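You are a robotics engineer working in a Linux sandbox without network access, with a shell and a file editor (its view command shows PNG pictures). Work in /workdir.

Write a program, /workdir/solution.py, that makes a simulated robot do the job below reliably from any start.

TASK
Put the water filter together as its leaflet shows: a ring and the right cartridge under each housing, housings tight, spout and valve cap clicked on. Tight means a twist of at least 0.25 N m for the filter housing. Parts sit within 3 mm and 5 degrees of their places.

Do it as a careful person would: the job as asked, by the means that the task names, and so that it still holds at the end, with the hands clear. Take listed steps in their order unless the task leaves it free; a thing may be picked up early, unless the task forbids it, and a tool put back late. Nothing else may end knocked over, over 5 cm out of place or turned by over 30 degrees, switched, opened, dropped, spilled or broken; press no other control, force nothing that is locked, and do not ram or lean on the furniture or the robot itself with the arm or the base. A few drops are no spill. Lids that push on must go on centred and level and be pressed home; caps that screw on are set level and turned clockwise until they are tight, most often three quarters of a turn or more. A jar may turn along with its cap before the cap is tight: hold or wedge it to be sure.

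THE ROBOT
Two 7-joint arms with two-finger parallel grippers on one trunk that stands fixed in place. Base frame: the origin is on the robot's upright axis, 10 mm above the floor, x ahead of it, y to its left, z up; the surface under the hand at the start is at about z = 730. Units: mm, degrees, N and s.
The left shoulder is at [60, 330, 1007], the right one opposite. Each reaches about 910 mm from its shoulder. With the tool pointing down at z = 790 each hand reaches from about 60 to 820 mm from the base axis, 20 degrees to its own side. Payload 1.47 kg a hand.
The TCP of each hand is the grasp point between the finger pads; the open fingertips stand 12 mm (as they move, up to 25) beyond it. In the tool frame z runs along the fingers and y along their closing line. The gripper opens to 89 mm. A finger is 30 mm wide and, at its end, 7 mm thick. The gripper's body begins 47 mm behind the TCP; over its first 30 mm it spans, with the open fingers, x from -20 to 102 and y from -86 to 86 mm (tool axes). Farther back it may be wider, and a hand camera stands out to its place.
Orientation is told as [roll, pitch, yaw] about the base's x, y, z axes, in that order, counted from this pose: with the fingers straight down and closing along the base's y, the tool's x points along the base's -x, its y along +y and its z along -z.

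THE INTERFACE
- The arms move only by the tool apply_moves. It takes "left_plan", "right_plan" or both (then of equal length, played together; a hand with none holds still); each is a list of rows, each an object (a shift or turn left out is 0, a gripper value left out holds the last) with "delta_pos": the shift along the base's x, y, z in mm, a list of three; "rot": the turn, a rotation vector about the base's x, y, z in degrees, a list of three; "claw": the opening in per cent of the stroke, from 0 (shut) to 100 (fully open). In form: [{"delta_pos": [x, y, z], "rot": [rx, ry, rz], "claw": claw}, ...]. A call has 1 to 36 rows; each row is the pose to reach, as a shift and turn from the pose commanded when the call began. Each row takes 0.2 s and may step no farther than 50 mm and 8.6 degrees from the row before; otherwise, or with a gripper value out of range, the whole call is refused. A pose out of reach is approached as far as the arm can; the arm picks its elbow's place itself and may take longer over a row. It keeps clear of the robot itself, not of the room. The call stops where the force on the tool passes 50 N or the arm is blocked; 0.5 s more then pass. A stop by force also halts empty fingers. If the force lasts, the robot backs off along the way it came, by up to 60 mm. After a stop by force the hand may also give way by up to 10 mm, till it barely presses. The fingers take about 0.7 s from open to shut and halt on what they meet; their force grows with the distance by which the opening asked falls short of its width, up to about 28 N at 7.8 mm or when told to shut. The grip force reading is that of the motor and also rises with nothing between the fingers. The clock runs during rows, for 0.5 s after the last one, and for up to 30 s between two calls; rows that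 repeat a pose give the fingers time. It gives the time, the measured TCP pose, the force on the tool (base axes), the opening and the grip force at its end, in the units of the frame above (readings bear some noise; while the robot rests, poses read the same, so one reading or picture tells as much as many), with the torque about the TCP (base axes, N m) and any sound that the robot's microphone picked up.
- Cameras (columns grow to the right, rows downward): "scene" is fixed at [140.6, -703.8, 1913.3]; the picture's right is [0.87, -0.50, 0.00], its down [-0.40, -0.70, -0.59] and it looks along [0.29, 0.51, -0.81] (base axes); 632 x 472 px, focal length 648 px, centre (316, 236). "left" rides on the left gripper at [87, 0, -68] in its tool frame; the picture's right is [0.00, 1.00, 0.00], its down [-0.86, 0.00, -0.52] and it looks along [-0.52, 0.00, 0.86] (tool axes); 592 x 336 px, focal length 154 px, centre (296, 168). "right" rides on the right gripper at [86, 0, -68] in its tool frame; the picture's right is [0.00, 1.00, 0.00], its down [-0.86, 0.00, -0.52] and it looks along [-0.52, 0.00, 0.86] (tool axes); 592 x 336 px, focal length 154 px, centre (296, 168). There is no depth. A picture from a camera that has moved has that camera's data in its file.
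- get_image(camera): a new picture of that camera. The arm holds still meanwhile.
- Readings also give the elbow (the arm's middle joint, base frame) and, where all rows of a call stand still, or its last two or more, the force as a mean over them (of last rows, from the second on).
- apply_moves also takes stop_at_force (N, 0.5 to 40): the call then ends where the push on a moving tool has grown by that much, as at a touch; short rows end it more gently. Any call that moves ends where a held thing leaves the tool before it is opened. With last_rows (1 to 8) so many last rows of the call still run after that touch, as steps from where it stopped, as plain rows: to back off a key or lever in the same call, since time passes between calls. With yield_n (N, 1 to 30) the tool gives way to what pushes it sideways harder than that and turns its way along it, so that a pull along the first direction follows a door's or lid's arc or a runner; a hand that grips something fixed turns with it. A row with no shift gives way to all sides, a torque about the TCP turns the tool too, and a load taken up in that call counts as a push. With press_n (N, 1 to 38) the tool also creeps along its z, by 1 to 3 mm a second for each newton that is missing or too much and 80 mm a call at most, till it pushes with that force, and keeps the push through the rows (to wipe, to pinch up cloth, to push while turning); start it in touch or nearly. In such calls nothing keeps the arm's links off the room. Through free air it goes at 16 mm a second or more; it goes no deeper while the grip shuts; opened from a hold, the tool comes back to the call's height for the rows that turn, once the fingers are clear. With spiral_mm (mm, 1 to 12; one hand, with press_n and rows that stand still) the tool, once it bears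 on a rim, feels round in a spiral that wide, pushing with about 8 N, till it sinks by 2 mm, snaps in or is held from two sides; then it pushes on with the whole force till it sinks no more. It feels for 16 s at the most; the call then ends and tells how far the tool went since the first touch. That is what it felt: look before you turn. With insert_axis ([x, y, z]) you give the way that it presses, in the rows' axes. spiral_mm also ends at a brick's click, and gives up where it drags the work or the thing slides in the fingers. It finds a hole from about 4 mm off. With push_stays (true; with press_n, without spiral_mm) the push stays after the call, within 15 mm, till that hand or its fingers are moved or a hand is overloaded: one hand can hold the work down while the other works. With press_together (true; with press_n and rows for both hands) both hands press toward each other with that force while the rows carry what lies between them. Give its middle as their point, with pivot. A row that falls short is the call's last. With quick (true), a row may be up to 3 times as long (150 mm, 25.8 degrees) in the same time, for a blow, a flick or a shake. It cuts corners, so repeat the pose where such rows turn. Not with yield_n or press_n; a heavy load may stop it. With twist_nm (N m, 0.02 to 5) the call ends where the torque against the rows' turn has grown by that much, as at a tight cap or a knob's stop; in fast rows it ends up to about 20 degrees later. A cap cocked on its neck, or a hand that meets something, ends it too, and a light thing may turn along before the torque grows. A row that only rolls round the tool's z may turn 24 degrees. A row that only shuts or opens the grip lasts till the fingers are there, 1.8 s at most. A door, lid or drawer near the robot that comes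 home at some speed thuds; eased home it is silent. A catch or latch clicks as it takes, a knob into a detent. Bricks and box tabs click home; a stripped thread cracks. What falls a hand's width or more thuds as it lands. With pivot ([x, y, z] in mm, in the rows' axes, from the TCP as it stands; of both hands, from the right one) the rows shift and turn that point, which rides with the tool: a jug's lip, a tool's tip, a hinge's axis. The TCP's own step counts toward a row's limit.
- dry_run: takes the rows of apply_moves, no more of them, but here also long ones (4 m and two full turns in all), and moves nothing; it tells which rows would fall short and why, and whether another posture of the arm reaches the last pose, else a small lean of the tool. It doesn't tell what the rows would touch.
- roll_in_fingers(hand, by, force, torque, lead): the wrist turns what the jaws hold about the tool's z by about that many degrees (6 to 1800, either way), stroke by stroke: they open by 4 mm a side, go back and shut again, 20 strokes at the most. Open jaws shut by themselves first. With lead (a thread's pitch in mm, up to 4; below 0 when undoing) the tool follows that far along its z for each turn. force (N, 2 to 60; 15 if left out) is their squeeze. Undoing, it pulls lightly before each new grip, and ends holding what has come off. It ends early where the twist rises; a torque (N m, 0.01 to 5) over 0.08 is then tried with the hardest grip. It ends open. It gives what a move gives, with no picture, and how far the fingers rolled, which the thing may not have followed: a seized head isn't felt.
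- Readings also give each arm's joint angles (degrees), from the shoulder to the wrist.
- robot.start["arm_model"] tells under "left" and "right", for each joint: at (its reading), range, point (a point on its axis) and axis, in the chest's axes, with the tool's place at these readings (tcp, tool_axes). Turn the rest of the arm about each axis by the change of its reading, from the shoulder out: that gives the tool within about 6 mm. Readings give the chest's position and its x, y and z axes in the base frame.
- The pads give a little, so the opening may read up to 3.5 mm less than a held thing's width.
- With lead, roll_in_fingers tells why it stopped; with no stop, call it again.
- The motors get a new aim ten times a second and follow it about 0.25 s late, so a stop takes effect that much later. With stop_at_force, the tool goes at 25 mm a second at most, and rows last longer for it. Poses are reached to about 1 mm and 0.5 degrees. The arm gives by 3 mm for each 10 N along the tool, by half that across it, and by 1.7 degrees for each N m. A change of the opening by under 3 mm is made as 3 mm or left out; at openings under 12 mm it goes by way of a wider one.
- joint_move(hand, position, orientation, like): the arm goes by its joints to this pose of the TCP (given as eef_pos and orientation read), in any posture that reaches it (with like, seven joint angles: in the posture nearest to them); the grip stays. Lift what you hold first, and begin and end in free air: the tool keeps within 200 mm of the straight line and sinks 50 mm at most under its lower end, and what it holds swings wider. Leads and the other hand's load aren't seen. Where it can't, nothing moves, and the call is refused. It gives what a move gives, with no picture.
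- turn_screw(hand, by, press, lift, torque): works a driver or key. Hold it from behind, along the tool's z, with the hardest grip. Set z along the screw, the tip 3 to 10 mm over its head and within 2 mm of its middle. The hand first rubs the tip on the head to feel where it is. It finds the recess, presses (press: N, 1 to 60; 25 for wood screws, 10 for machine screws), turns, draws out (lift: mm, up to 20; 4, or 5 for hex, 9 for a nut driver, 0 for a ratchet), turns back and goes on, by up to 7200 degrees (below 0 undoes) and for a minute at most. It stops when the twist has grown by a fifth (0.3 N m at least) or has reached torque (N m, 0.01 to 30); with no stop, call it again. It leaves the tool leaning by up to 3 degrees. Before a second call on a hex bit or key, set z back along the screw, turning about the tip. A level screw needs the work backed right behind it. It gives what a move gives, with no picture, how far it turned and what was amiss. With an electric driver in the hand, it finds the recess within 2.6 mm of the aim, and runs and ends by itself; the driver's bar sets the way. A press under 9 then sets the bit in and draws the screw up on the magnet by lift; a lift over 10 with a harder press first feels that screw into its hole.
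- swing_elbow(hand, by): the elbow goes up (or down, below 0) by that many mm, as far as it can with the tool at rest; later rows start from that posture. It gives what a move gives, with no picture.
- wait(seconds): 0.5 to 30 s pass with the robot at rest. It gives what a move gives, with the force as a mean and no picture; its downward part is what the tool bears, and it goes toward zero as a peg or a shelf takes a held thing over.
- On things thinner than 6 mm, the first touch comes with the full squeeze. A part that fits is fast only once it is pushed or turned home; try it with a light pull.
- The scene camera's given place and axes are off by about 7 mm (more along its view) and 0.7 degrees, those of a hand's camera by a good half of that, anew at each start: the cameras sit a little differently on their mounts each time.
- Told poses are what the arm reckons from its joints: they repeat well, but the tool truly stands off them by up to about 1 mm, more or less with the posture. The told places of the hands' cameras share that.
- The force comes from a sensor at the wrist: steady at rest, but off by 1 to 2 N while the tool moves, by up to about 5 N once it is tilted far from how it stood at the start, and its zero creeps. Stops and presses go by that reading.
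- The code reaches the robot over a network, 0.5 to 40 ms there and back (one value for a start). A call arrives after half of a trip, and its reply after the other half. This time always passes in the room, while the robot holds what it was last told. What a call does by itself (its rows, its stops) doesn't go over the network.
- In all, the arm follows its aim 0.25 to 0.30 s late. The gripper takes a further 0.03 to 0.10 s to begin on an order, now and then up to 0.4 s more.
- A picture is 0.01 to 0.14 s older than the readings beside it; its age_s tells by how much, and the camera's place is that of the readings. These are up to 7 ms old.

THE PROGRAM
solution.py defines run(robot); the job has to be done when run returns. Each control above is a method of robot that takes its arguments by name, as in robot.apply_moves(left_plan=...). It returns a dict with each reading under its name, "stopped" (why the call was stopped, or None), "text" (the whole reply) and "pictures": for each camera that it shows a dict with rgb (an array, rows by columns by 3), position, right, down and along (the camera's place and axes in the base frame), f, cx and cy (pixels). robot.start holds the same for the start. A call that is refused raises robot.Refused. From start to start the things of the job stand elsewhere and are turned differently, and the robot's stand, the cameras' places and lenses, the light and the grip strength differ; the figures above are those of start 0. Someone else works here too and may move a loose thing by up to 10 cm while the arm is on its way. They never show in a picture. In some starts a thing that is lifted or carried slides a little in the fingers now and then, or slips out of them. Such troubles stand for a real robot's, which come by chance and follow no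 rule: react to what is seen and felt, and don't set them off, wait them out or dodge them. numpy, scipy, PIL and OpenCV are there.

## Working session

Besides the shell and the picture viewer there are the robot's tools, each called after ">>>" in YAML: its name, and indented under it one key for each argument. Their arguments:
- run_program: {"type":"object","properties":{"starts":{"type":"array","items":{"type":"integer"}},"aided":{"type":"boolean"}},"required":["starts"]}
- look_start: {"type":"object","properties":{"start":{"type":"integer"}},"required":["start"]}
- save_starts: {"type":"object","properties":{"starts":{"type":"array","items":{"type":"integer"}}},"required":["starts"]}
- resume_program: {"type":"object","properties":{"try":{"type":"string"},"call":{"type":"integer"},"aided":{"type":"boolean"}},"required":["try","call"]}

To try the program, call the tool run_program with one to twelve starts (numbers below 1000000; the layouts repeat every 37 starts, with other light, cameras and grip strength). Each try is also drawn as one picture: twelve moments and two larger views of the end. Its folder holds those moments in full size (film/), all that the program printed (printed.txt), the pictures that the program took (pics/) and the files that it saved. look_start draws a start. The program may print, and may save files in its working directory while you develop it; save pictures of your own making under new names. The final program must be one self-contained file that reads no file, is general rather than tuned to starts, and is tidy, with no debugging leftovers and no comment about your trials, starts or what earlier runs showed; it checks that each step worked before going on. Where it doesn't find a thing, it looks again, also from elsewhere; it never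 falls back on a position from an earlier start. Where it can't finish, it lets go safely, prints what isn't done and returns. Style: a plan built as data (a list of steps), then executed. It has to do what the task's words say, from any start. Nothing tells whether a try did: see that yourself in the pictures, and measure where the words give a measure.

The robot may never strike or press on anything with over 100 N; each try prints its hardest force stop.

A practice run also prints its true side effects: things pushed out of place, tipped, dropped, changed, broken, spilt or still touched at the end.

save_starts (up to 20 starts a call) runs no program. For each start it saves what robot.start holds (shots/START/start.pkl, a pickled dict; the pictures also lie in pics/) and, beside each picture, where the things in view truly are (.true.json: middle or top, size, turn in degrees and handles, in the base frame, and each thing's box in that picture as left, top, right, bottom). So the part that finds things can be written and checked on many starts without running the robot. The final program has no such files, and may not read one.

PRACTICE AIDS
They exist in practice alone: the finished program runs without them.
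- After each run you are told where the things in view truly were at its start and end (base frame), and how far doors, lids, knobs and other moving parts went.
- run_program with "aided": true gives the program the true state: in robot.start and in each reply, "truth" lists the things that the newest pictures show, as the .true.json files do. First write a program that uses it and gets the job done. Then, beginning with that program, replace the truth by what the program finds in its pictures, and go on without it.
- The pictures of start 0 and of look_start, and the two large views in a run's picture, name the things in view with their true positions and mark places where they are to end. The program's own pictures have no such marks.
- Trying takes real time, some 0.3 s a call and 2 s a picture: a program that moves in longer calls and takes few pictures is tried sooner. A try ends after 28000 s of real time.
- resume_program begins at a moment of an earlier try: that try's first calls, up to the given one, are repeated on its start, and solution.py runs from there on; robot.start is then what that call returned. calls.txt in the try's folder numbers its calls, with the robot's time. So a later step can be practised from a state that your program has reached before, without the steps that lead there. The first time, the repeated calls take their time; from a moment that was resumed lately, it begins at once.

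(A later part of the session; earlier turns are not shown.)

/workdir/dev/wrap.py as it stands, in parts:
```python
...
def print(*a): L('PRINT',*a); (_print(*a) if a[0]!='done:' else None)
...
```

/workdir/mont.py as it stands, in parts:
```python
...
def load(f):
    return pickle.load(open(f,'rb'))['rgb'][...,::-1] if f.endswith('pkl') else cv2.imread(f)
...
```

```bash
cd /workdir && cat src/70_job.py; cat dev/log.py dev/wrap.py
```

```text
# ---------------------------------------------------------------- the job

# Heights over the bench of a part's foot: where it meets its seat, where it comes to rest, and when fastened.
Depths = namedtuple("Depths", "entry rest home")
DEPTHS = {RING: Depths(50, 50, 32), HOUSING: Depths(124, 42, 36), CAP: Depths(46, 36.5, 35.5),
          SPOUT: Depths(50, 34, 33), **dict.fromkeys((COTTON, CARBON, CERAMIC), Depths(56, 32, 32))}

Step = namedtuple("Step", "title kind place fastening")
PLAN = [
    Step("ring on collar 1", RING, COLLARS[0], None),
    Step("ring on collar 2", RING, COLLARS[1], None),
    Step("ring on collar 3", RING, COLLARS[2], None),
    Step("cotton cartridge on spigot 1", COTTON, COLLARS[0], None),
    Step("carbon cartridge on spigot 2", CARBON, COLLARS[1], None),
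    Step("ceramic cartridge on spigot 3", CERAMIC, COLLARS[2], None),
    Step("housing 1 screwed tight", HOUSING, COLLARS[0], "screw"),
    Step("housing 2 screwed tight", HOUSING, COLLARS[1], "screw"),
    Step("housing 3 screwed tight", HOUSING, COLLARS[2], "screw"),
    Step("valve cap clicked on", CAP, VALVE, "click"),
    Step("spout clicked on", SPOUT, SOCKET, "click"),
]
ATTEMPTS = 10
TIGHT = 0.45


class Job:
    def __init__(self, robot):
        self.link, self.bench = Link(robot), Bench()
        self.arms = [Arm(self.link, "left"), Arm(self.link, "right")]
        self.arm = None                 # the arm that is away from its parking place
        self.part = self.held = None    # the part in its fingers, and that part's frame in the tool's
        self.placed = {}                # step: the part that is on its seat

    # ---- getting about

    def use(self, arm):
        if self.arm is not arm:
            self.park()
        self.arm = arm

    def park(self):
        if self.arm:
            self.travel(self.arm.park_pose(), FULL_GAP)
            self.arm.untangle()
            self.arm = None

    def travel(self, goal, gap=None):
        arm, path = self.arm, [self.arm.pose.at_height(max(self.arm.pose.at[2], goal.at[2]))]
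        if self.bench.clutter is not None:
            load = self.part and (self.part.kind, self.held)
            path = path_to(self.bench, arm, goal, max(gap or 0, arm.gap), self.part, load)
        arm.move(*path, goal, gap=gap)

    # ---- looking

    def overview(self, ahead):
        """Views of the whole bench from high up."""
        views = []
        for arm in sorted(self.arms, key=lambda arm: arm is not self.arm):
            self.use(arm)
            for pose in (Pose(np.array([470 + ahead, 130 * arm.side, 1040]), -10 * arm.side, LOOK_DOWN),
                         Pose(np.array([520 + ahead, 400 * arm.side, 1040]), 0, LOOK_DOWN), arm.park_pose()):
                self.travel(pose, FULL_GAP)
                views.append(arm.picture())
        return views

    def survey(self, ahead):
        """Find the base and the boards, calibrate both cameras on them, and find the parts."""
        bench, close = self.bench, []
        views = self.overview(ahead)
        bench.find_slabs(views)
        for arm in reversed(self.arms):
            self.use(arm)
            away = bench.base.out(BASE.middle) - arm.shoulder
            at = arm.shoulder + toward(bearing(away)) * min(np.hypot(*away[:2]) - 40, 540)
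            for turn, lean in ((-90, 0), (-30, -15), (30, 15), (90, 0)):
                self.travel(arm.eased(Pose(at, bearing(away) + turn, lean).at_height(bench.top + 205)))
                close.append(arm.picture())
        (bench.base, *bench.boards), error = calibrate(
            self.arms, views + close, [(BASE, bench.base)] + [(BOARD, board) for board in bench.boards])
        if error > 0.6:
            raise Trouble("the pictures do not agree on the base and the boards")
        bench.top = bench.base.at[2]
        bench.orient_slabs(views + close)
        bench.take_stock(views)

    def look_again(self, ahead):
        """Find everything anew, in case it has been moved."""
        bench, views = self.bench, self.overview(ahead)
        bench.follow_slabs(views)
        bench.take_stock(views)

    def look_at(self, point, turn):
        """A view of a point from close above, with the camera on that side if the arm allows."""
        arm, site, options = self.arm, Site(self.bench, point), []
        inward = toward(bearing(arm.shoulder - point))
        for off, lean, back, rise in product(range(-90, 91, 30), (0, 20), (0, 50, 100), (85, 130, 190)):
            pose = Pose(point + rise * UP + back * inward, turn + off, lean)
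            if arm.slack(pose) > 8:
                options.append((abs(off) + lean + back + rise, pose))
        for _, pose in sorted(options, key=lambda option: option[0]):
            if site.passes(pose, FULL_GAP, None):
                self.travel(pose, FULL_GAP)
                return arm.picture()
        raise Trouble("there is no place to look from")

    def look_round(self, point):
        heading = bearing(point - self.arm.shoulder)
        first = 50 if wrap(self.arm.pose.turn - heading) > 0 else -50
        return [self.look_at(point, heading + turn) for turn in (first, -first)]

    def find_again(self, part):
        """Look for a part round where it was last known; it is forgotten if it is not there."""
        bench, kind = self.bench, part.kind
        views = self.look_round(np.array([*part.middle[:2], bench.top + 45]))
        spots = bench.spots[flat_distance(bench.spots, part.middle) < 150]
        for frame in bench.sightings(kind, views, spots, 3, part):
            part.frame, part.views = bench.settle(kind, frame, views), views
            return
        bench.parts.remove(part)
        raise Trouble(f"the {kind.name} is not where it was")

    def still_there(self, part, view):
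        """Whether a close view shows a part where it is believed to be; if so it sharpens that belief."""
        kind = part.kind
        frame, score = climb(kind, [part.frame], [view], np.array([4, 4, 0]), 4 * UP)
        if score < kind.least_score or flat_distance(frame.out(kind.middle), part.middle) > 5:
            return False
        part.frame = self.bench.settle(kind, part.frame, part.views + [view, view])
        return True

    # ---- carrying

    def seat(self, step, height):
        return self.bench.base.carrying(Frame.upright((*step.place, height)))

    def pick(self, part, carry):
        arm, kind, before = carry.arm, part.kind, part.frame
        rise = headroom(kind, part.frame, carry.pick) * UP
        self.use(arm)
        self.travel(carry.pick.shifted(rise), kind.opening + 25 * kind.thin)
        if not self.still_there(part, arm.picture()):
            self.find_again(part)
            raise Trouble(f"the {kind.name} has moved")
        hold = UP * np.clip(before.into(carry.pick.at)[2], 0, kind.height)
        grip = carry.pick.shifted(part.frame.out(hold) - before.out(hold))
        arm.move(grip.shifted(rise - 14 * UP), gap=kind.opening)
        if arm.feel_to(grip, 3.0 if kind is RING else 4.0, 1.5 if kind is RING else 5.0):
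            if arm.pose.at[2] > grip.at[2] + 3.5:
                arm.move(grip.shifted(rise))
                self.find_again(part)
                raise Trouble(f"the fingers met something over the {kind.name}")
            arm.move(arm.pose.shifted(0.5 * UP))
        arm.set_gap(0)
        if not self.in_fingers(kind):
            arm.set_gap(kind.opening)
            arm.move(grip.shifted(rise))
            self.find_again(part)
            raise Trouble(f"the fingers missed the {kind.name}")
        held = part.frame.seen_from(arm.frame)
        across = np.sign(held.at[1]) * (RING.radius - arm.gap / 2) if kind is RING else 0.0
        self.part, self.held = part, held.shifted([0, across - held.at[1], 0])
        arm.move(arm.pose.shifted(28 * UP), step=10.0)

    def in_fingers(self, kind):
        return 1.5 < self.arm.gap < 12 if kind is RING else abs(self.arm.gap - kind.width) < 5

    def sight_load(self, view):
        """Find how the held part now sits in the fingers."""
        kind = self.part.kind
        if not self.in_fingers(kind):
            raise Trouble(f"the {kind.name} has slipped out")
        if kind is not SPOUT:
            spread = [3, 1, 3, 6, 6, 6] if kind is RING else [3, 0.05, 4, 0.05, 4, 0.05]
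            frame, _ = refine(kind.shapes, view.tool.carrying(self.held), [view], view.tool, spread, (8, 5, 3, 2))
            self.held = frame.seen_from(view.tool)

    def release(self):
        arm, part = self.arm, self.part
        part.frame, part.views = arm.frame.carrying(self.held), []
        self.part = self.held = None
        arm.set_gap(14 if part.kind is RING else arm.gap + 9)
        arm.move(arm.pose.shifted(headroom(part.kind, part.frame, arm.pose) * UP), step=15.0)

    def set_down(self, carry):
        """Put the held part on a clearing and see how it has come to rest."""
        part = self.part
        self.travel(carry.place.shifted(35 * UP))
        self.sight_load(self.arm.picture())
        place = holding(self.held, carry.goal, carry.place.turn)
        self.arm.move(place.shifted(9 * UP))
        self.arm.feel_to(place.shifted(-6 * UP), 3.0, 2.0)
        self.release()
        self.find_again(part)

    def foot_height(self):
        return self.arm.frame.out(self.held.at)[2] - self.bench.top

    def insert(self, step, turn):
        """Lower the held part onto its seat, feeling for the way in where it meets a rim."""
        arm, kind, depths = self.arm, step.kind, DEPTHS[step.kind]

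        def at(height):
            return holding(self.held, self.seat(step, height), turn)

        self.travel(at(depths.entry + 20))
        view = arm.picture()
        self.sight_load(view)
        self.bench.follow_base([view])
        arm.move(at(depths.entry + 12))
        arm.move(at(depths.entry + 6))
        if kind is RING:
            arm.feel_to(at(depths.rest - 5), 3.0, 1.5)
            return
        for _ in range(3):
            left = self.foot_height() - depths.rest
            arm.feel_to(arm.pose.shifted(-(left + 1) * UP), 4.0, 5.0 if left > 30 else 3.0)
            if self.foot_height() < depths.rest + 3:
                return
            arm.play([{}] * 2, press_n=8, spiral_mm=6, insert_axis=[0, 0, -1])
        raise Trouble(f"the {kind.name} does not go onto its seat")

    def bring(self, step):
        """Carry a part one stage toward its seat."""
        bench, depths = self.bench, DEPTHS[step.kind]
        goal, options = self.seat(step, depths.rest), []
        for part in sorted(bench.loose(step.kind), key=lambda part: part.frame.tilt):
            if part.frame.tilt < 45 or not options:
                carry = next_carry(bench, self.arms, part, goal, depths.entry - depths.rest + 20)
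                options += [(carry, part)] if carry else []
        if not options:
            raise Lost(f"no {step.kind.name} can be taken")
        carry, part = max(options, key=lambda option: option[0].ease)
        self.pick(part, carry)
        if carry.goal is not goal:
            self.set_down(carry)
            return
        self.link.heard = ""
        self.insert(step, carry.place.turn)
        if step.fastening == "click":
            self.push_home(5 if step.kind is CAP else 16)
        self.release()
        if step.kind is RING:
            self.check_ring(step, part)
        part.frame, part.seated = self.seat(step, depths.home), True
        self.placed[step] = part

    def check_ring(self, step, part):
        home = self.seat(step, DEPTHS[RING].home)
        part.views = self.look_round(home.at)
        self.bench.follow_base(part.views)
        frame, score = climb(RING, [home, home.shifted(8 * UP), home.shifted(15 * UP)], part.views, 3.0, 6.0)
        part.frame, _ = refine(RING.shapes, frame, part.views, frame, [5] * 3 + [15] * 3)
        off = self.seat(step, DEPTHS[RING].home).into(part.frame.at)
        if score < 0.25 or np.linalg.norm(off) > 30:
            self.find_again(part)
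        if score < 0.25 or abs(off[2]) > 3 or np.hypot(*off[:2]) > 4 or part.frame.tilt > 7:
            raise Trouble("the ring has not dropped round its collar")

    # ---- fastening

    def push_home(self, travel):
        """Push straight down, a little at a time, till the click is heard."""
        arm, start, idle = self.arm, self.arm.pose, self.arm.read("force")[2]
        for _ in range(14):
            if ("snap" in self.link.heard or start.at[2] - arm.pose.at[2] > travel
                    or arm.read("force")[2] - idle > 36 or arm.play([{"delta_pos": [0, 0, -2.0]}] * 2)):
                break
        for _ in range(6):
            push = arm.read("force")[2] - idle
            if push > 3:
                arm.play([{"delta_pos": [0, 0, 0.25 * push]}] * 2)

    def approach(self, part, poses, gap):
        """Bring a hand over the easiest of some poses at a seated part; gives that pose."""
        site = Site(self.bench, part.middle, part)
        marks = [(site.ease(arm, pose, gap, 30.0), arm, pose) for arm in self.arms for pose in poses]
        marks = [(ease + 0.7 * (arm is self.arm), arm, pose) for ease, arm, pose in marks if ease is not None]
        if not marks:
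            raise Trouble(f"neither hand reaches the {part.kind.name}")
        _, arm, pose = max(marks, key=lambda mark: mark[0])
        self.use(arm)
        self.travel(arm.eased(pose.shifted(headroom(part.kind, part.frame, pose) * UP)), max(gap, 40))
        before = part.frame.at
        self.bench.follow_base([arm.picture()])
        return pose.shifted(part.frame.at - before)

    def screw(self, step, part):
        at = part.frame.out(HOUSING.holds[0] * UP) + 4 * UP
        pose = self.approach(part, [Pose(at, turn, 0.0) for turn in range(0, 360, 15)], HOUSING.opening)
        arm = self.arm
        arm.move(pose.shifted(40 * UP), gap=HOUSING.opening)
        if arm.feel_to(pose, 5.0):
            raise Trouble("the fingers met the housing's top")
        for _ in range(2):
            reply = self.link.call("roll_in_fingers", hand=arm.name, by=900, force=40, torque=TIGHT, lead=3)
            tight = "rose to the torque" in reply["text"]
            if tight:
                break
        arm.move(arm.pose.at_height(at[2] + 55), step=15.0)
        if not tight:
            raise Trouble("the housing does not come tight")

    def click(self, step, part):
        if "snap" in self.link.heard:
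            return
        if part.kind is CAP:
            top = part.frame.out(CAP.height * UP)
            poses = [Pose(np.zeros(3), turn, lean) for turn in range(0, 360, 15) for lean in (0, 12, 24)]
            poses = [p.shifted(top + 3 * UP - p.frame.out([-13.0 * (p.lean > 0), 0, tip_length(0)])) for p in poses]
            pose = self.approach(part, poses, 0)
            self.arm.move(pose.shifted(4 * UP), gap=0)
            self.arm.feel_to(pose.shifted(-8 * UP), 4.0, 2.0)
            self.push_home(6)
            self.arm.move(pose.shifted(30 * UP))
        if "snap" not in self.link.heard:
            part.seated, part.views = False, []
            del self.placed[step]
            raise Trouble(f"the {part.kind.name} has not clicked")

    # ---- running the plan

    def recover(self):
        """Put down whatever is still held and get the hand up."""
        arm, part = self.arm, self.part
        if arm is None:
            return
        arm.play([{"delta_pos": [0, 0, rise]} for rise in (10, 20, 30, 40)])
        if part and not self.in_fingers(part.kind):
            part.frame = arm.frame.carrying(self.held).shifted(-40 * UP)
            self.part = self.held = None
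            self.bench.parts.remove(part)
        elif part:
            self.put_aside()

    def put_aside(self):
        bench, kind = self.bench, self.part.kind
        clearings = bench.clearings[bench.room(bench.clearings + 20 * UP, self.part) > 45]
        for spot in clearings[np.argsort(flat_distance(clearings, self.arm.pose.at))]:
            goal = Frame.upright(spot, self.arm.frame.carrying(self.held).yaw)
            place = best_place(Site(bench, spot, self.part), self.arm, kind, self.held, goal, 35)
            if place and place[0] > 5:
                self.set_down(Carry(place[0], self.arm, None, place[1], goal))
                return
        raise Trouble(f"there is no room to put the {kind.name} down")

    def do(self, step):
        """Work at a step till it is done; tells whether it is."""
        bench, upset = self.bench, False
        for attempt in range(ATTEMPTS):
            try:
                if upset:
                    self.recover()
                ahead = (0, 60, -40)[attempt % 3]
                if bench.clutter is None:
                    self.survey(ahead)
                elif isinstance(upset, Lost) or sum(p.kind is step.kind for p in bench.parts) < step.kind.count:
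                    self.look_again(ahead)
                upset = False
                if step not in self.placed:
                    self.bring(step)
                if step in self.placed:
                    if step.fastening:
                        getattr(self, step.fastening)(step, self.placed[step])
                    return True
            except Trouble as trouble:
                print(f"{step.title}: {trouble}")
                upset = trouble
        return False

    def begin(self):
        for arm in self.arms:
            pose = arm.pose
            arm.move(Pose(np.array([min(pose.at[0], 450), pose.at[1], 1080]), pose.turn, pose.lean))
            arm.untangle()

    def finish(self):
        if self.part:
            self.recover()
        self.park()


def run(robot):
    job, steps = Job(robot), list(PLAN)
    try:
        job.begin()
        while steps and job.do(steps[0]):
            print("done:", steps.pop(0).title)
        job.finish()
    except Trouble as trouble:
        print("stopped:", trouble)
    if steps:
        print("not done:", "; ".join(step.title for step in steps))

# ---- development logging
import pickle, time
class Spy:
    def __init__(s, robot):
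        s.r=robot; s.start=robot.start; s.Refused=robot.Refused; s.meta=[]; s.n=0; s.f=open('log.txt','w'); s.truth={}; s.last=dict(robot.start)
    def __getattr__(s, name):
        def f(**kw):
            s.n+=1
            try: r=getattr(s.r,name)(**kw)
            except s.Refused as e:
                s.f.write('%d %s REFUSED %s\n'%(s.n,name,e)); raise
            s.last.update(r)
            h=kw.get('hand') or kw.get('camera') or ('left' if 'left_plan' in kw else 'right')
            if name=='get_image':
                s.meta.append(dict(n=s.n,cam=h,tag=TAG[0],truth=r.get('truth'),read={k:v for k,v in s.last.items() if k.startswith(('left','right'))},pic={k:v for k,v in r['pictures'][h].items() if k!='rgb'}))
                pickle.dump((dict((k,v) for k,v in s.start.items() if k!='pictures'),s.meta),open('meta.pkl','wb'))
                s.f.write('%d pic %s #%d\n'%(s.n,h,len(s.meta)-1))
                if r.get('truth'): s.truth=r['truth']
            elif name=='dry_run': s.f.write('%d dry %s\n'%(s.n,r['text'][:400]))
            else:
                o={k:v for k,v in kw.items() if 'plan' not in k and k not in('hand','position','orientation','like')}
                ex=[l[:150] for l in r['text'].split('\n') if not l.startswith(('left_','right_','chest','time_s')) and 'joints allow' not in l]
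                s.f.write('%d t%.0f %s %s %d %s -> %s %s F%s Tz%s g%s/%s q%s %s\n'%(s.n,r['time_s'],name[:5],h[0],len(kw.get(h+'_plan',[])),o or '',r[h+'_eef_pos'],r[h+'_orientation'],r[h+'_force'],r[h+'_wrist_torque'][2],r[h+'_finger_gap'],r[h+'_grasp_force'],[round(q) for q in r[h+'_joint angles']],ex or ''))
            s.f.flush()
            return r
        return f
TAG=['']
NAMES={RING:'sealing ring',COTTON:'cotton cartridge',CARBON:'carbon cartridge',CERAMIC:'ceramic cartridge',HOUSING:'filter housing',CAP:'valve cap',SPOUT:'swan-neck spout'}
np.set_printoptions(precision=1,suppress=True,linewidth=200)
SPY=[None]; JOB=[None]
def L(*a): SPY[0].f.write('## '+' '.join(map(str,a))+'\n'); SPY[0].f.flush()
_print=print
def print(*a): L('PRINT',*a); (_print(*a) if a[0]!='done:' else None)
def terr(k,f):
    T=[t for t in SPY[0].truth if t['name']==NAMES[k]]
    if not T: return ''
    c=f.out(k.middle+[36*(k is SPOUT),0,0]); t=min(T,key=lambda t:np.linalg.norm(c-t['centre']))
    return 'ERR %s tilt %.1f/%s'%(c-t['centre'],f.tilt,t['tilt'])
def hook(cls,name,post=None,pre=None):
    o=getattr(cls,name)
    def f(s,*a):
        old=TAG[0]; TAG[0]=name; L('>',name,pre(s,*a) if pre else '')
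        try: r=o(s,*a)
        finally: TAG[0]=old
        if post: L('<',name,post(s,r,*a))
        return r
    setattr(cls,name,f)
def dump(b):
    pickle.dump(dict(top=b.top,base=tuple(b.base),boards=[tuple(x) for x in b.boards],parts=[(NAMES[p.kind],tuple(p.frame),p.seated) for p in b.parts],spots=b.spots,clutter=b.clutter,clearings=b.clearings,mounts={a.name:a.mount for a in JOB[0].arms}),open('bench%d.pkl'%SPY[0].n,'wb'))
    return [(p.kind.name[:4],p.middle.round().tolist(),round(p.frame.tilt)) for p in b.parts if not p.seated]
hook(Bench,'take_stock',lambda s,r,v:dump(s))
hook(Job,'begin',pre=lambda s:JOB.__setitem__(0,s))
hook(Job,'pick',lambda s,r,p,c:(s.held.at,s.held.axis*57.3),lambda s,p,c:'%s %s ease %.1f %s lean %.0f/%.0f roll %.0f/%.0f goal %s'%(p.kind.name,p.middle,c.ease,c.arm.name,c.pick.lean,c.place.lean,c.arm.posture(c.pick).roll,c.arm.posture(c.place).roll,c.goal.at))
hook(Job,'still_there',lambda s,r,p,v:(r,'%.2f'%score_of(p.kind,p.frame,[v]),terr(p.kind,p.frame)))
def sl_pre(s,v):
    SPY[0].meta[-1]['held']=(NAMES[s.part.kind],tuple(s.held)); return terr(s.part.kind,v.tool.carrying(s.held))
hook(Job,'sight_load',lambda s,r,v:(s.held.at,s.held.axis*57.3,'%.2f'%score_of(s.part.kind,v.tool.carrying(s.held),[v]),terr(s.part.kind,v.tool.carrying(s.held))),sl_pre)
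hook(Bench,'follow_base',lambda s,r,v:(s.base.out([34,0,28]),'%.1f'%s.base.yaw,'share %.2f'%refine([BASE],s.base,v,s.base,[.01]*6,(2,))[1],[(t['centre'],t['yaw']) for t in SPY[0].truth if 'base' in t['name']]))
hook(Job,'check_ring',lambda s,r,st,p:(s.seat(st,32).into(p.frame.at),terr(RING,p.frame)))
hook(Job,'find_again',lambda s,r,p:(p.middle,'%.2f'%score_of(p.kind,p.frame,p.views),terr(p.kind,p.frame)))
hook(Job,'insert',lambda s,r,*a:'foot %.1f'%s.foot_height())
for n in('overview','survey','screw','click','recover','set_down','push_home'): hook(Job,n)
_run=run
def run(robot):
    SPY[0]=Spy(robot)
    if ONLY is not None: PLAN[:]=[PLAN[i] for i in ONLY]
    if not PLAN:
        j=Job(SPY[0]); j.begin(); j.survey(0); return
    _run(SPY[0])
```

```bash
cd /workdir && ls runs | tail -20; ls runs/010_start21 runs/010_start4 | head -60; cat t_plan.py data.py lib.py mont.py draw.py lg.sh
```

```text
003_start6
004_start21
005_start21
006_start21
007_start21
008_start21
009_start0
009_start27
009_start29
009_start30
009_start35
009_start4
009_start8
009_start9
010_start21
010_start4
runs/010_start21:
bench231.pkl
bench281.pkl
bench36.pkl
calls.txt
film
film.png
log.txt
meta.pkl
pics
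printed.txt
solution.py

runs/010_start4:
bench277.pkl
bench329.pkl
bench36.pkl
calls.txt
film
film.png
log.txt
meta.pkl
pics
printed.txt
solution.py
from lib import *; from data import *
import time,sys
exec(open('dev/wrap.py').read().split('\n')[0]); KIND={v:k for k,v in NAMES.items()}
def load_bench(d,n=0):
    B=pickle.load(open(sorted(glob.glob(f'runs/{d}/bench*.pkl'),key=lambda f:int(f.split('bench')[1][:-4]))[n],'rb')); start,_=pickle.load(open(f'runs/{d}/meta.pkl','rb'))
    j=Job(FakeRobot(start)); b=j.bench
    b.top,b.base,b.boards,b.spots,b.clutter,b.clearings=B['top'],Frame(*B['base']),[Frame(*x) for x in B['boards']],B['spots'],B['clutter'],B['clearings']
    for n,f,s in B['parts']: b.parts.append(Part(KIND[n],Frame(*f),[])); b.parts[-1].seated=s
    for a in j.arms: a.mount=B['mounts'][a.name]
    return j
def simulate(j):
    b=j.bench; out=[]
    for step in PLAN:
        dp=DEPTHS[step.kind]; goal=j.seat(step,dp.rest)
        for k in range(4):
            options=[]
            for part in sorted(b.loose(step.kind),key=lambda p:p.frame.tilt):
                if part.frame.tilt<45 or not options:
                    c=next_carry(b,j.arms,part,goal,dp.entry-dp.rest+20); options+=[(c,part)] if c else []
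            if not options: out.append(step.kind.name[:3]+' FAIL'); break
            c,part=max(options,key=lambda o:o[0].ease)
            out.append('%s %s%.0f%s %.0f'%(step.kind.name[:3],c.arm.name[0].upper(),c.pick.lean,'' if c.goal is goal else '>%.0f%s'%(c.place.lean,'rest' if c.goal.tilt<1 else 'LIE'),c.ease)+(' psi%.0f h%.0f'%(wrap(part.frame.yaw-c.pick.turn),part.frame.into(c.pick.at)[2]) if step.kind is SPOUT else ''))
            part.frame=c.goal
            if c.goal is goal: part.frame=j.seat(step,dp.home); part.seated=True; break
    return out
if __name__=='__main__':
    for d in sys.argv[1:]:
        d=d.split('/')[-1]; t=time.time(); j=load_bench(d); o=simulate(j); print(d[4:],len(j.bench.parts),'%.0fs'%(time.time()-t),'|'.join(o),flush=True)
import pickle,cv2,glob,numpy as np
def load_run(d):
    start,meta=pickle.load(open(f'runs/{d}/meta.pkl','rb'))
    fs=sorted(f for f in glob.glob(f'runs/{d}/pics/*.png') if '/000_' not in f)
    fs.sort(key=lambda f:int(f.split('/')[-1].split('_')[0]))
    fs=fs[len(fs)-len(meta):]
    for m,f in zip(meta,fs):
        assert m['cam'] in f
        m['pic']['rgb']=cv2.imread(f)[...,::-1].copy(); m['file']=f
    if not meta[-1]['read']:
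        import re; last={}; by={m['n']:m for m in meta}
        for l in open(f'runs/{d}/log.txt'):
            q=re.search(r' ([lr]) \d+ .*-> (\[.*?\]) (\[.*?\]) F.* g([\d.]+)/',l)
            if q: h={'l':'left','r':'right'}[q[1]]; last.update({h+'_eef_pos':eval(q[2]),h+'_orientation':eval(q[3]),h+'_finger_gap':float(q[4])})
            if int(l.split()[0]) in by: by[int(l.split()[0])]['read']=dict(last)
    return start,meta
class FakeRobot:
    def __init__(s,start): s.start=start
def views_of(d,G,tags=None):
    start,M=load_run(d); link=G['Link'](FakeRobot(start)); arms={n:G['Arm'](link,n) for n in('left','right')}
    def mk(m):
        link.last={**link.last,**m['read']}; v=G['View'](arms[m['cam']],m['pic']); v.tag=m['tag']; v.truth=m['truth']; v.raw=m['pic']['rgb']; return v
    return start,M,arms,mk
import glob
exec(''.join(open(f).read() for f in sorted(glob.glob('/workdir/src/*.py'))))
np.set_printoptions(precision=2,suppress=True,linewidth=170)
import sys,pickle,cv2,numpy as np
def load(f):
    return pickle.load(open(f,'rb'))['rgb'][...,::-1] if f.endswith('pkl') else cv2.imread(f)
def mont(ims,cols,sc,out='v/a.png',crop=None):
    if crop: ims=[i[crop[1]:crop[3],crop[0]:crop[2]] for i in ims]
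    ims=[cv2.resize(np.ascontiguousarray(i),None,fx=sc,fy=sc,interpolation=cv2.INTER_CUBIC) for i in ims]
    h=max(i.shape[0] for i in ims); w=max(i.shape[1] for i in ims); rows=-(-len(ims)//cols)
    W=np.zeros((h*rows,w*cols,3),np.uint8)
    for k,i in enumerate(ims): W[h*(k//cols):h*(k//cols)+i.shape[0],w*(k%cols):w*(k%cols)+i.shape[1]]=i
    cv2.imwrite(out,W)
if __name__=='__main__':
    a=sys.argv[1:]; crop=None
    if a[2].count(',')==3: crop=list(map(int,a.pop(2).split(',')))
    mont([load(f) for f in a[2:]],int(a[0]),float(a[1]),crop=crop)
import cv2,numpy as np
def overlay(v,items,centre=None,half=50,sc=5):
    im=cv2.resize(np.clip(v.rgb,0,255).astype(np.uint8)[...,::-1],None,fx=sc,fy=sc,interpolation=cv2.INTER_CUBIC)
    for shapes,f in items:
        for sh in shapes:
            p,n,c=(a[0] for a in sh.outline(f.into(v.camera().at)[None]))
            for q in v.project(f.out(p[c])): cv2.circle(im,tuple(int(x) for x in np.clip((q+.5)*sc,-1e4,1e4)),1,(0,255,255),-1)
    if centre is None: return im
    u,w=((v.project(centre)+.5)*sc).astype(int); h=half*sc
    im=cv2.copyMakeBorder(im,h,h,h,h,0); u=np.clip(u,0,im.shape[1]-2*h); w=np.clip(w,0,im.shape[0]-2*h)
    return im[w:w+2*h,u:u+2*h]
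#!/bin/bash
# lg.sh run pattern nth after
f=/workdir/runs/$1/log.txt; n=$(grep -n "$2" $f | sed -n "${3:-1}p" | cut -d: -f1); sed -n "$((n-${5:-0})),$((n+${4:-14}))p" $f | grep -v '^## > \(still\|follow\)' | sed "s/'//g; s/stop_at_force/sf/; s/, /,/g" | cut -c1-${W:-230}
```

View /workdir/start0/pics/000_scene.png

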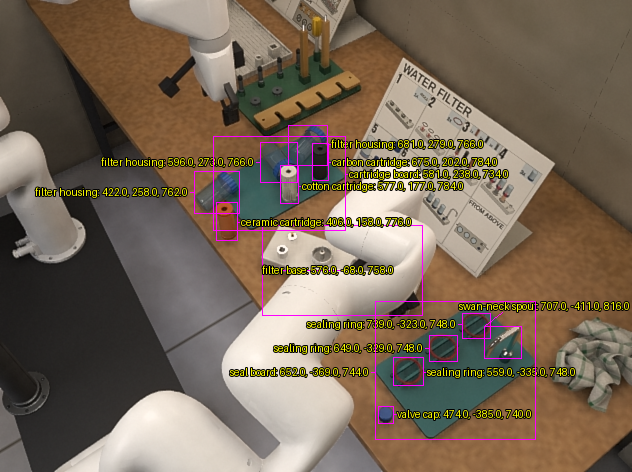

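View /workdir/runs/010_start21/film.png

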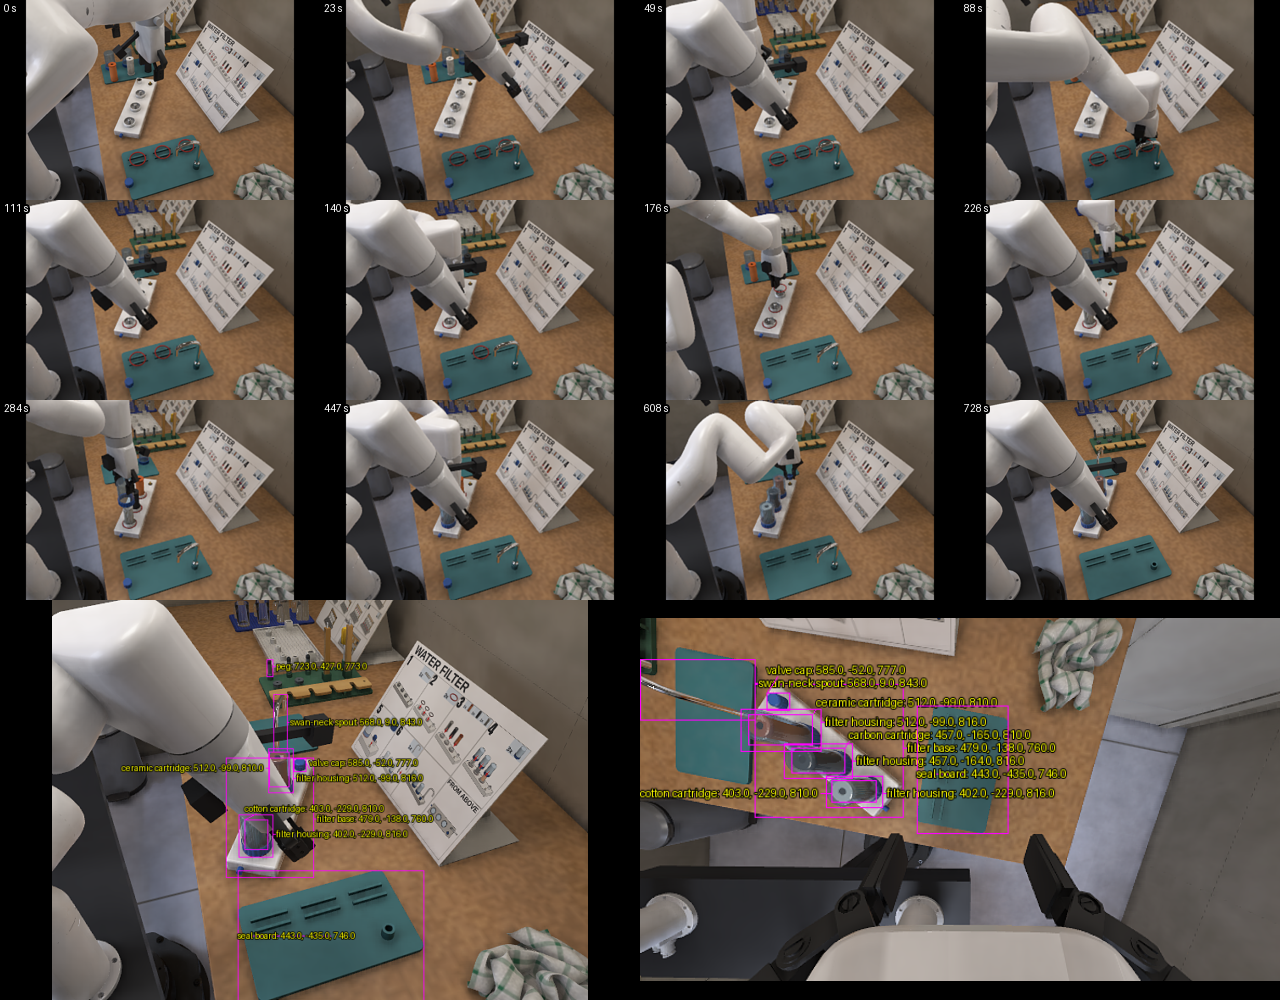

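```bash
cd /workdir && W=200 ./lg.sh 010_start21 '> pick' 2 26; ls shots | head -50
```

```text
## > pick sealing ring [ 368.8 -380.8  749.3] ease 12.3 left lean 28/28 roll -43/-99 goal [ 459.3 -165.3  781. ]
57 t110 apply r 19  -> [369.6,-440.3,1036.4] [0.1,25.2,-179.7] F[0.1,0.2,-0.5] Tz0.01 g88.8/0.1 q[-28,-50,2,153,15,55,-34] 
58 t111 joint r 0  -> [369.7,-439.9,1036.9] [0.2,25.1,179.9] F[-0.1,0.2,-0.7] Tz0.02 g88.8/0.0 q[-39,-50,10,152,24,57,-40] 
59 t119 apply l 34  -> [394.8,-380.5,800.1] [0.2,27.9,90.1] F[0.2,0.2,0.3] Tz-0.01 g44.9/0.1 q[-99,-68,142,57,64,48,-57] 
60 pic left #18
## < still_there (True,0.92,ERR [ 0.8 -0.3 -0.6] tilt 0.0/0)
61 t120 apply l 2  -> [396.5,-382.0,786.9] [-0.3,28.1,89.8] F[0.3,-0.2,0.4] Tz-0.03 g20.0/0.1 q[-99,-69,142,56,64,47,-58] 
62 t122 apply l 10 {sf: 3.0} -> [396.5,-381.1,774.1] [0.2,27.9,90.0] F[0.5,0.1,-0.1] Tz-0.03 g20.0/0.1 q[-100,-71,143,55,65,47,-58] 
63 t124 apply l 1  -> [396.4,-381.2,775.2] [0.2,27.9,90.0] F[0.3,0.0,0.6] Tz-0.02 g5.2/26.8 q[-100,-70,143,55,65,47,-58] 
64 t125 apply l 5  -> [396.6,-380.7,802.6] [0.1,27.9,90.0] F[0.5,0.0,-0.1] Tz-0.04 g5.2/26.1 q[-99,-68,142,56,64,49,-57] 
## < pick (array([-12.9, 25.4, 24.7]),array([ 26.8,  0.2,-50.6]))
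## > insert 
65 t128 apply l 10  -> [481.6,-178.1,829.5] [-0.1,28.1,60.0] F[0.1,-0.1,-0.1] Tz-0.01 g5.2/26.5 q[-113,-48,145,82,60,66,-109] 
66 pic left #19
## > sight_load ERR [ 1.5 -0.6 -1.4] tilt 0.3/1
## < sight_load (array([-13.1, 25.7, 24.8]),array([ 28.3, -0.5,-49.8]),0.81,ERR [ 1.3 -0.5 -1.6] tilt 1.6/1)
## < follow_base (array([ 481.7,-140.1, 759. ]),50.6,share 0.88,[([481.0,-139.0,760.0],51.0)])
67 t128 apply l 2  -> [482.6,-179.0,820.7] [-0.2,29.4,59.9] F[0.1,0.4,0.1] Tz0.01 g5.2/26.7 q[-114,-48,146,82,62,65,-110] 
68 t129 apply l 2  -> [482.4,-177.6,814.7] [0.4,29.8,60.2] F[0.2,-0.1,0.4] Tz-0.01 g5.2/26.4 q[-115,-49,146,82,63,66,-111] 
69 t132 apply l 9 {sf: 3.0} -> [483.0,-178.8,808.0] [-0.2,29.8,59.9] F[0.3,0.6,0.1] Tz-0.01 g5.2/26.4 q[-115,-50,146,82,63,64,-112] ["stopped in row 9 (left hand): the force on the tool changed by as 
## < insert foot 48.9
70 t133 apply l 1  -> [483.0,-178.7,807.9] [-0.2,29.8,59.9] F[0.5,0.5,-0.1] Tz-0.02 g14.0/0.1 q[-115,-50,146,82,63,64,-112] 
71 t134 apply l 4  -> [482.8,-178.3,833.0] [-0.2,29.8,59.9] F[0.1,0.1,-0.1] Tz-0.01 g14.0/0.0 q[-114,-48,145,82,62,66,-110] 
## > check_ring 
72 t136 apply l 9  -> [460.0,-166.8,848.5] [-0.1,-0.1,78.9] F[0.6,0.2,-0.2] Tz0.0 g88.8/0.0 q[-95,-52,128,78,41,69,-71] 
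0
1
10
11
12
13
14
15
16
17
18
19
2
20
21
22
23
24
25
26
27
28
29
3
30
31
32
33
34
35
36
4
5
6
7
8
9
```

```bash
cd /workdir && cat > t_moves.py <<'E'
import pickle,sys,numpy as np
for d in sys.argv[1:]:
    start,M=pickle.load(open(f'{d}/meta.pkl','rb')); last={}
    print(d)
    for i,m in enumerate(M):
        for t in m['truth'] or []:
            if 'board' in t['name'] or 'base' in t['name']:
                c=np.array(t['centre']+[t['yaw']],float)
                if t['name'] in last and np.abs(c-last[t['name']]).max()>1.5: print('  ',i,m['n'],m['tag'],t['name'],last[t['name']],'->',c); last[t['name']]=c
                last.setdefault(t['name'],c)
E
python t_moves.py runs/010_*; W=200 ./lg.sh 010_start21 '> pick' 1 12;  W=200 ./lg.sh 010_start21 '> pick' 3 12
```

```text
runs/010_start21
   19 66 insert seal board [ 451. -437.  746. -101.] -> [ 446. -435.  746. -100.]
   38 168 pick filter base [ 481. -139.  760.   51.] -> [ 479. -139.  760.   50.]
   54 241 insert seal board [ 446. -435.  746. -100.] -> [ 443. -436.  746. -100.]
runs/010_start4
   39 170 screw filter base [ 598.  171.  759. -136.] -> [ 597.  173.  759. -135.]
   49 224 screw filter base [ 597.  173.  759. -135.] -> [ 595.  174.  759. -135.]
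## > pick sealing ring [ 547.5 -415.4  749.2] ease 12.5 right lean 0/-0 roll 53/-20 goal [ 405.2 -230.7  781. ]
37 t77 apply l 22  -> [370.6,440.6,1036.6] [0.0,25.0,-179.9] F[-0.1,-0.3,0.1] Tz0.02 g88.8/0.0 q[9,-56,-27,152,-21,56,-4] 
38 t78 joint l 0  -> [369.8,440.2,1036.6] [0.1,24.8,180.0] F[0.5,0.1,0.3] Tz0.01 g88.8/0.1 q[-39,-50,10,152,24,58,-40] 
39 t83 apply r 17  -> [530.5,-398.2,796.3] [-0.1,-0.2,-135.1] F[-0.2,-0.1,0.1] Tz0.0 g45.2/0.2 q[-29,18,21,127,-11,37,-45] 
40 pic right #14
## < still_there (True,0.97,ERR [0.2 1.1 0.3] tilt 0.0/0)
41 t84 apply r 2  -> [530.9,-397.4,783.1] [-0.1,-0.2,-135.1] F[-0.1,-0.1,-0.2] Tz0.0 g19.2/0.1 q[-28,20,20,127,-12,35,-44] 
42 t86 apply r 9 {sf: 3.0} -> [530.6,-397.7,773.8] [0.2,0.4,-135.1] F[-0.5,-0.1,0.7] Tz0.0 g19.2/0.4 q[-28,21,20,128,-12,33,-44] ["stopped in row 9 (right hand): the force on the tool changed by as mu
43 t87 apply r 2  -> [530.7,-397.8,773.8] [0.2,0.4,-135.1] F[-0.2,-0.1,-0.1] Tz0.0 g19.2/0.0 q[-28,21,20,128,-12,33,-44] 
44 t88 apply r 1  -> [530.5,-397.7,773.8] [0.0,0.3,-134.8] F[-0.2,0.1,-0.1] Tz0.0 g9.6/27.9 q[-28,21,20,127,-12,34,-45] 
45 t90 apply r 5  -> [531.5,-397.7,802.3] [0.0,0.3,-134.9] F[-0.2,0.0,-0.5] Tz0.01 g9.6/27.9 q[-30,17,21,127,-10,38,-46] 
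## < pick (array([ 0.2,23.2,25.5]),array([  0.3,  0. ,-57.3]))
## > pick sealing ring [ 458.6 -398.8  748.9] ease 12.2 right lean 0/-0 roll -52/0 goal [513.2 -99.2 781. ]
76 t147 apply l 27  -> [369.4,440.3,1036.5] [-0.1,25.0,-179.8] F[0.6,-0.2,0.1] Tz0.02 g88.8/0.2 q[-40,-50,11,152,25,58,-41] 
77 t147 joint l 0  -> [369.5,440.4,1036.8] [-0.1,25.0,-179.8] F[0.4,0.4,0.0] Tz-0.02 g88.8/0.0 q[-39,-50,10,152,24,58,-40] 
78 t152 apply r 19  -> [479.1,-386.5,796.2] [-0.1,0.1,120.1] F[-0.1,0.0,0.3] Tz0.01 g44.9/0.1 q[-63,15,54,138,-22,35,68] 
79 pic right #22
## < still_there (False,-0.01,ERR [ 5.6 -2.8 -1.1] tilt 0.0/0)
## > find_again 
80 t153 apply r 6  -> [458.9,-399.4,860.8] [0.0,-0.1,120.1] F[-0.1,0.1,-0.1] Tz0.01 g88.8/0.0 q[-74,-7,64,139,9,44,43] 
81 pic right #23
82 t158 apply r 18  -> [458.5,-399.0,860.8] [0.0,-0.1,-139.9] F[-0.1,0.0,-0.1] Tz0.0 g88.8/0.0 q[-60,-5,50,140,5,44,-54] 
83 pic right #24
## < find_again (array([ 452.4,-395.8, 749.2]),1.00,ERR [-0.6  0.2 -0.8] tilt 0.0/0)
```

```bash
cd /workdir && W=420 ./lg.sh 010_start4 '> pick cotton' 1 26
```

```text
## > pick cotton cartridge [554.  384.6 784.4] ease 15.9 left lean 0/0 roll 24/7 goal [683.7 253.2 762.4]
92 t171 apply r 26  -> [369.8,-440.1,1037.1] [0.1,25.1,-179.9] F[0.8,0.2,0.4] Tz-0.02 g88.9/0.0 q[-53,-53,20,151,35,63,-50] 
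93 t172 joint r 0  -> [370.0,-440.1,1036.2] [0.0,25.0,-179.9] F[0.3,-0.3,0.3] Tz0.02 g88.9/0.1 q[-39,-50,10,152,24,58,-41] 
94 t175 apply l 13  -> [554.0,384.3,874.9] [0.1,0.1,-149.9] F[0.1,-0.1,0.4] Tz0.0 g50.7/0.1 q[-48,16,44,119,-14,51,34] 
95 pic left #26
## < still_there (True,0.80,ERR [-0.3  0.5 -0.6] tilt 0.0/0)
96 t176 apply l 2  -> [553.4,384.4,861.0] [0.1,-0.1,-150.3] F[0.3,0.0,0.4] Tz-0.01 g50.7/0.1 q[-48,17,43,119,-15,49,34] 
97 t179 apply l 9 {sf: 4.0} -> [553.8,384.4,824.6] [-0.3,0.1,-149.8] F[0.4,-0.3,0.5] Tz0.0 g50.7/0.0 q[-45,21,40,121,-20,44,38] 
98 t180 apply l 1  -> [553.8,384.5,824.7] [-0.3,0.1,-149.8] F[0.3,-0.3,0.5] Tz0.01 g36.9/28.0 q[-45,21,40,121,-20,44,38] 
99 t181 apply l 5  -> [554.1,384.8,853.3] [0.1,-0.2,-149.8] F[0.2,0.0,-0.1] Tz-0.01 g36.9/27.8 q[-46,18,42,119,-16,48,35] 
## < pick (array([-0.3, 0. ,86.3]),array([  0.1, -0.3,-57.3]))
## > insert 
100 t184 apply l 9  -> [683.5,252.9,892.2] [0.0,0.6,179.8] F[0.2,0.0,0.0] Tz0.0 g36.9/27.8 q[-23,42,43,81,-30,68,23] 
101 pic left #27
## > sight_load ERR [-0.3  0.1 -0.1] tilt 0.6/1
## < sight_load (array([-2.1, 0. ,86.6]),array([  0.9, -0.3,-57.3]),0.38,ERR [-1.5  0.1 -0.4] tilt 0.4/1)
## < follow_base (array([597.9,171.9,758.4]),-136.2,share 0.49,[([598.0,171.0,759.0],-136.0)])
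102 t185 apply l 2  -> [684.2,254.7,885.4] [0.0,0.6,-179.6] F[0.4,0.0,0.0] Tz0.0 g36.9/28.0 q[-23,42,43,81,-30,67,24] 
103 t186 apply l 2  -> [684.7,253.5,879.1] [0.0,1.0,179.8] F[0.4,-0.1,0.2] Tz0.0 g36.9/27.3 q[-23,42,42,82,-30,66,24] 
104 t187 apply l 8 {sf: 4.0} -> [684.3,254.3,868.6] [0.1,0.9,179.9] F[0.2,0.1,-0.3] Tz0.0 g36.9/28.1 q[-23,43,42,83,-30,65,24] ["stopped in row 5 (left hand): the force on the tool changed by as much as was asked; the commanded pose now lies on the rows line,as far along as th"]
105 t205 apply l 2 {press_n: 8,spiral_mm: 6,insert_axis: [0,0,-1]} -> [680.6,257.4,848.6] [0.7,2.3,179.2] F[-0.8,-7.0,7.7] Tz-0.01 g36.9/27.9 q[-23,42,40,87,-29,59,23] [the left tool went since the first touch: [-3.7,3.4,-0.2]]
106 t206 apply l 1 {sf: 4.0} -> [681.0,256.8,848.3] [0.2,2.3,179.1] F[0.6,-8.0,7.0] Tz-0.02 g36.9/28.2 q[-23,42,39,87,-30,59,23] 
## < insert foot 31.3
107 t207 apply l 1  -> [680.9,256.6,848.2] [0.3,2.3,179.1] F[0.2,-0.1,0.5] Tz-0.01 g46.0/0.1 q[-23,42,39,87,-30,59,23] 
108 t209 apply l 6  -> [680.1,265.3,893.1] [-1.3,2.1,179.5] F[0.6,-0.3,0.5] Tz0.0 g46.0/0.1 q[-23,38,40,85,-28,65,22] 
```

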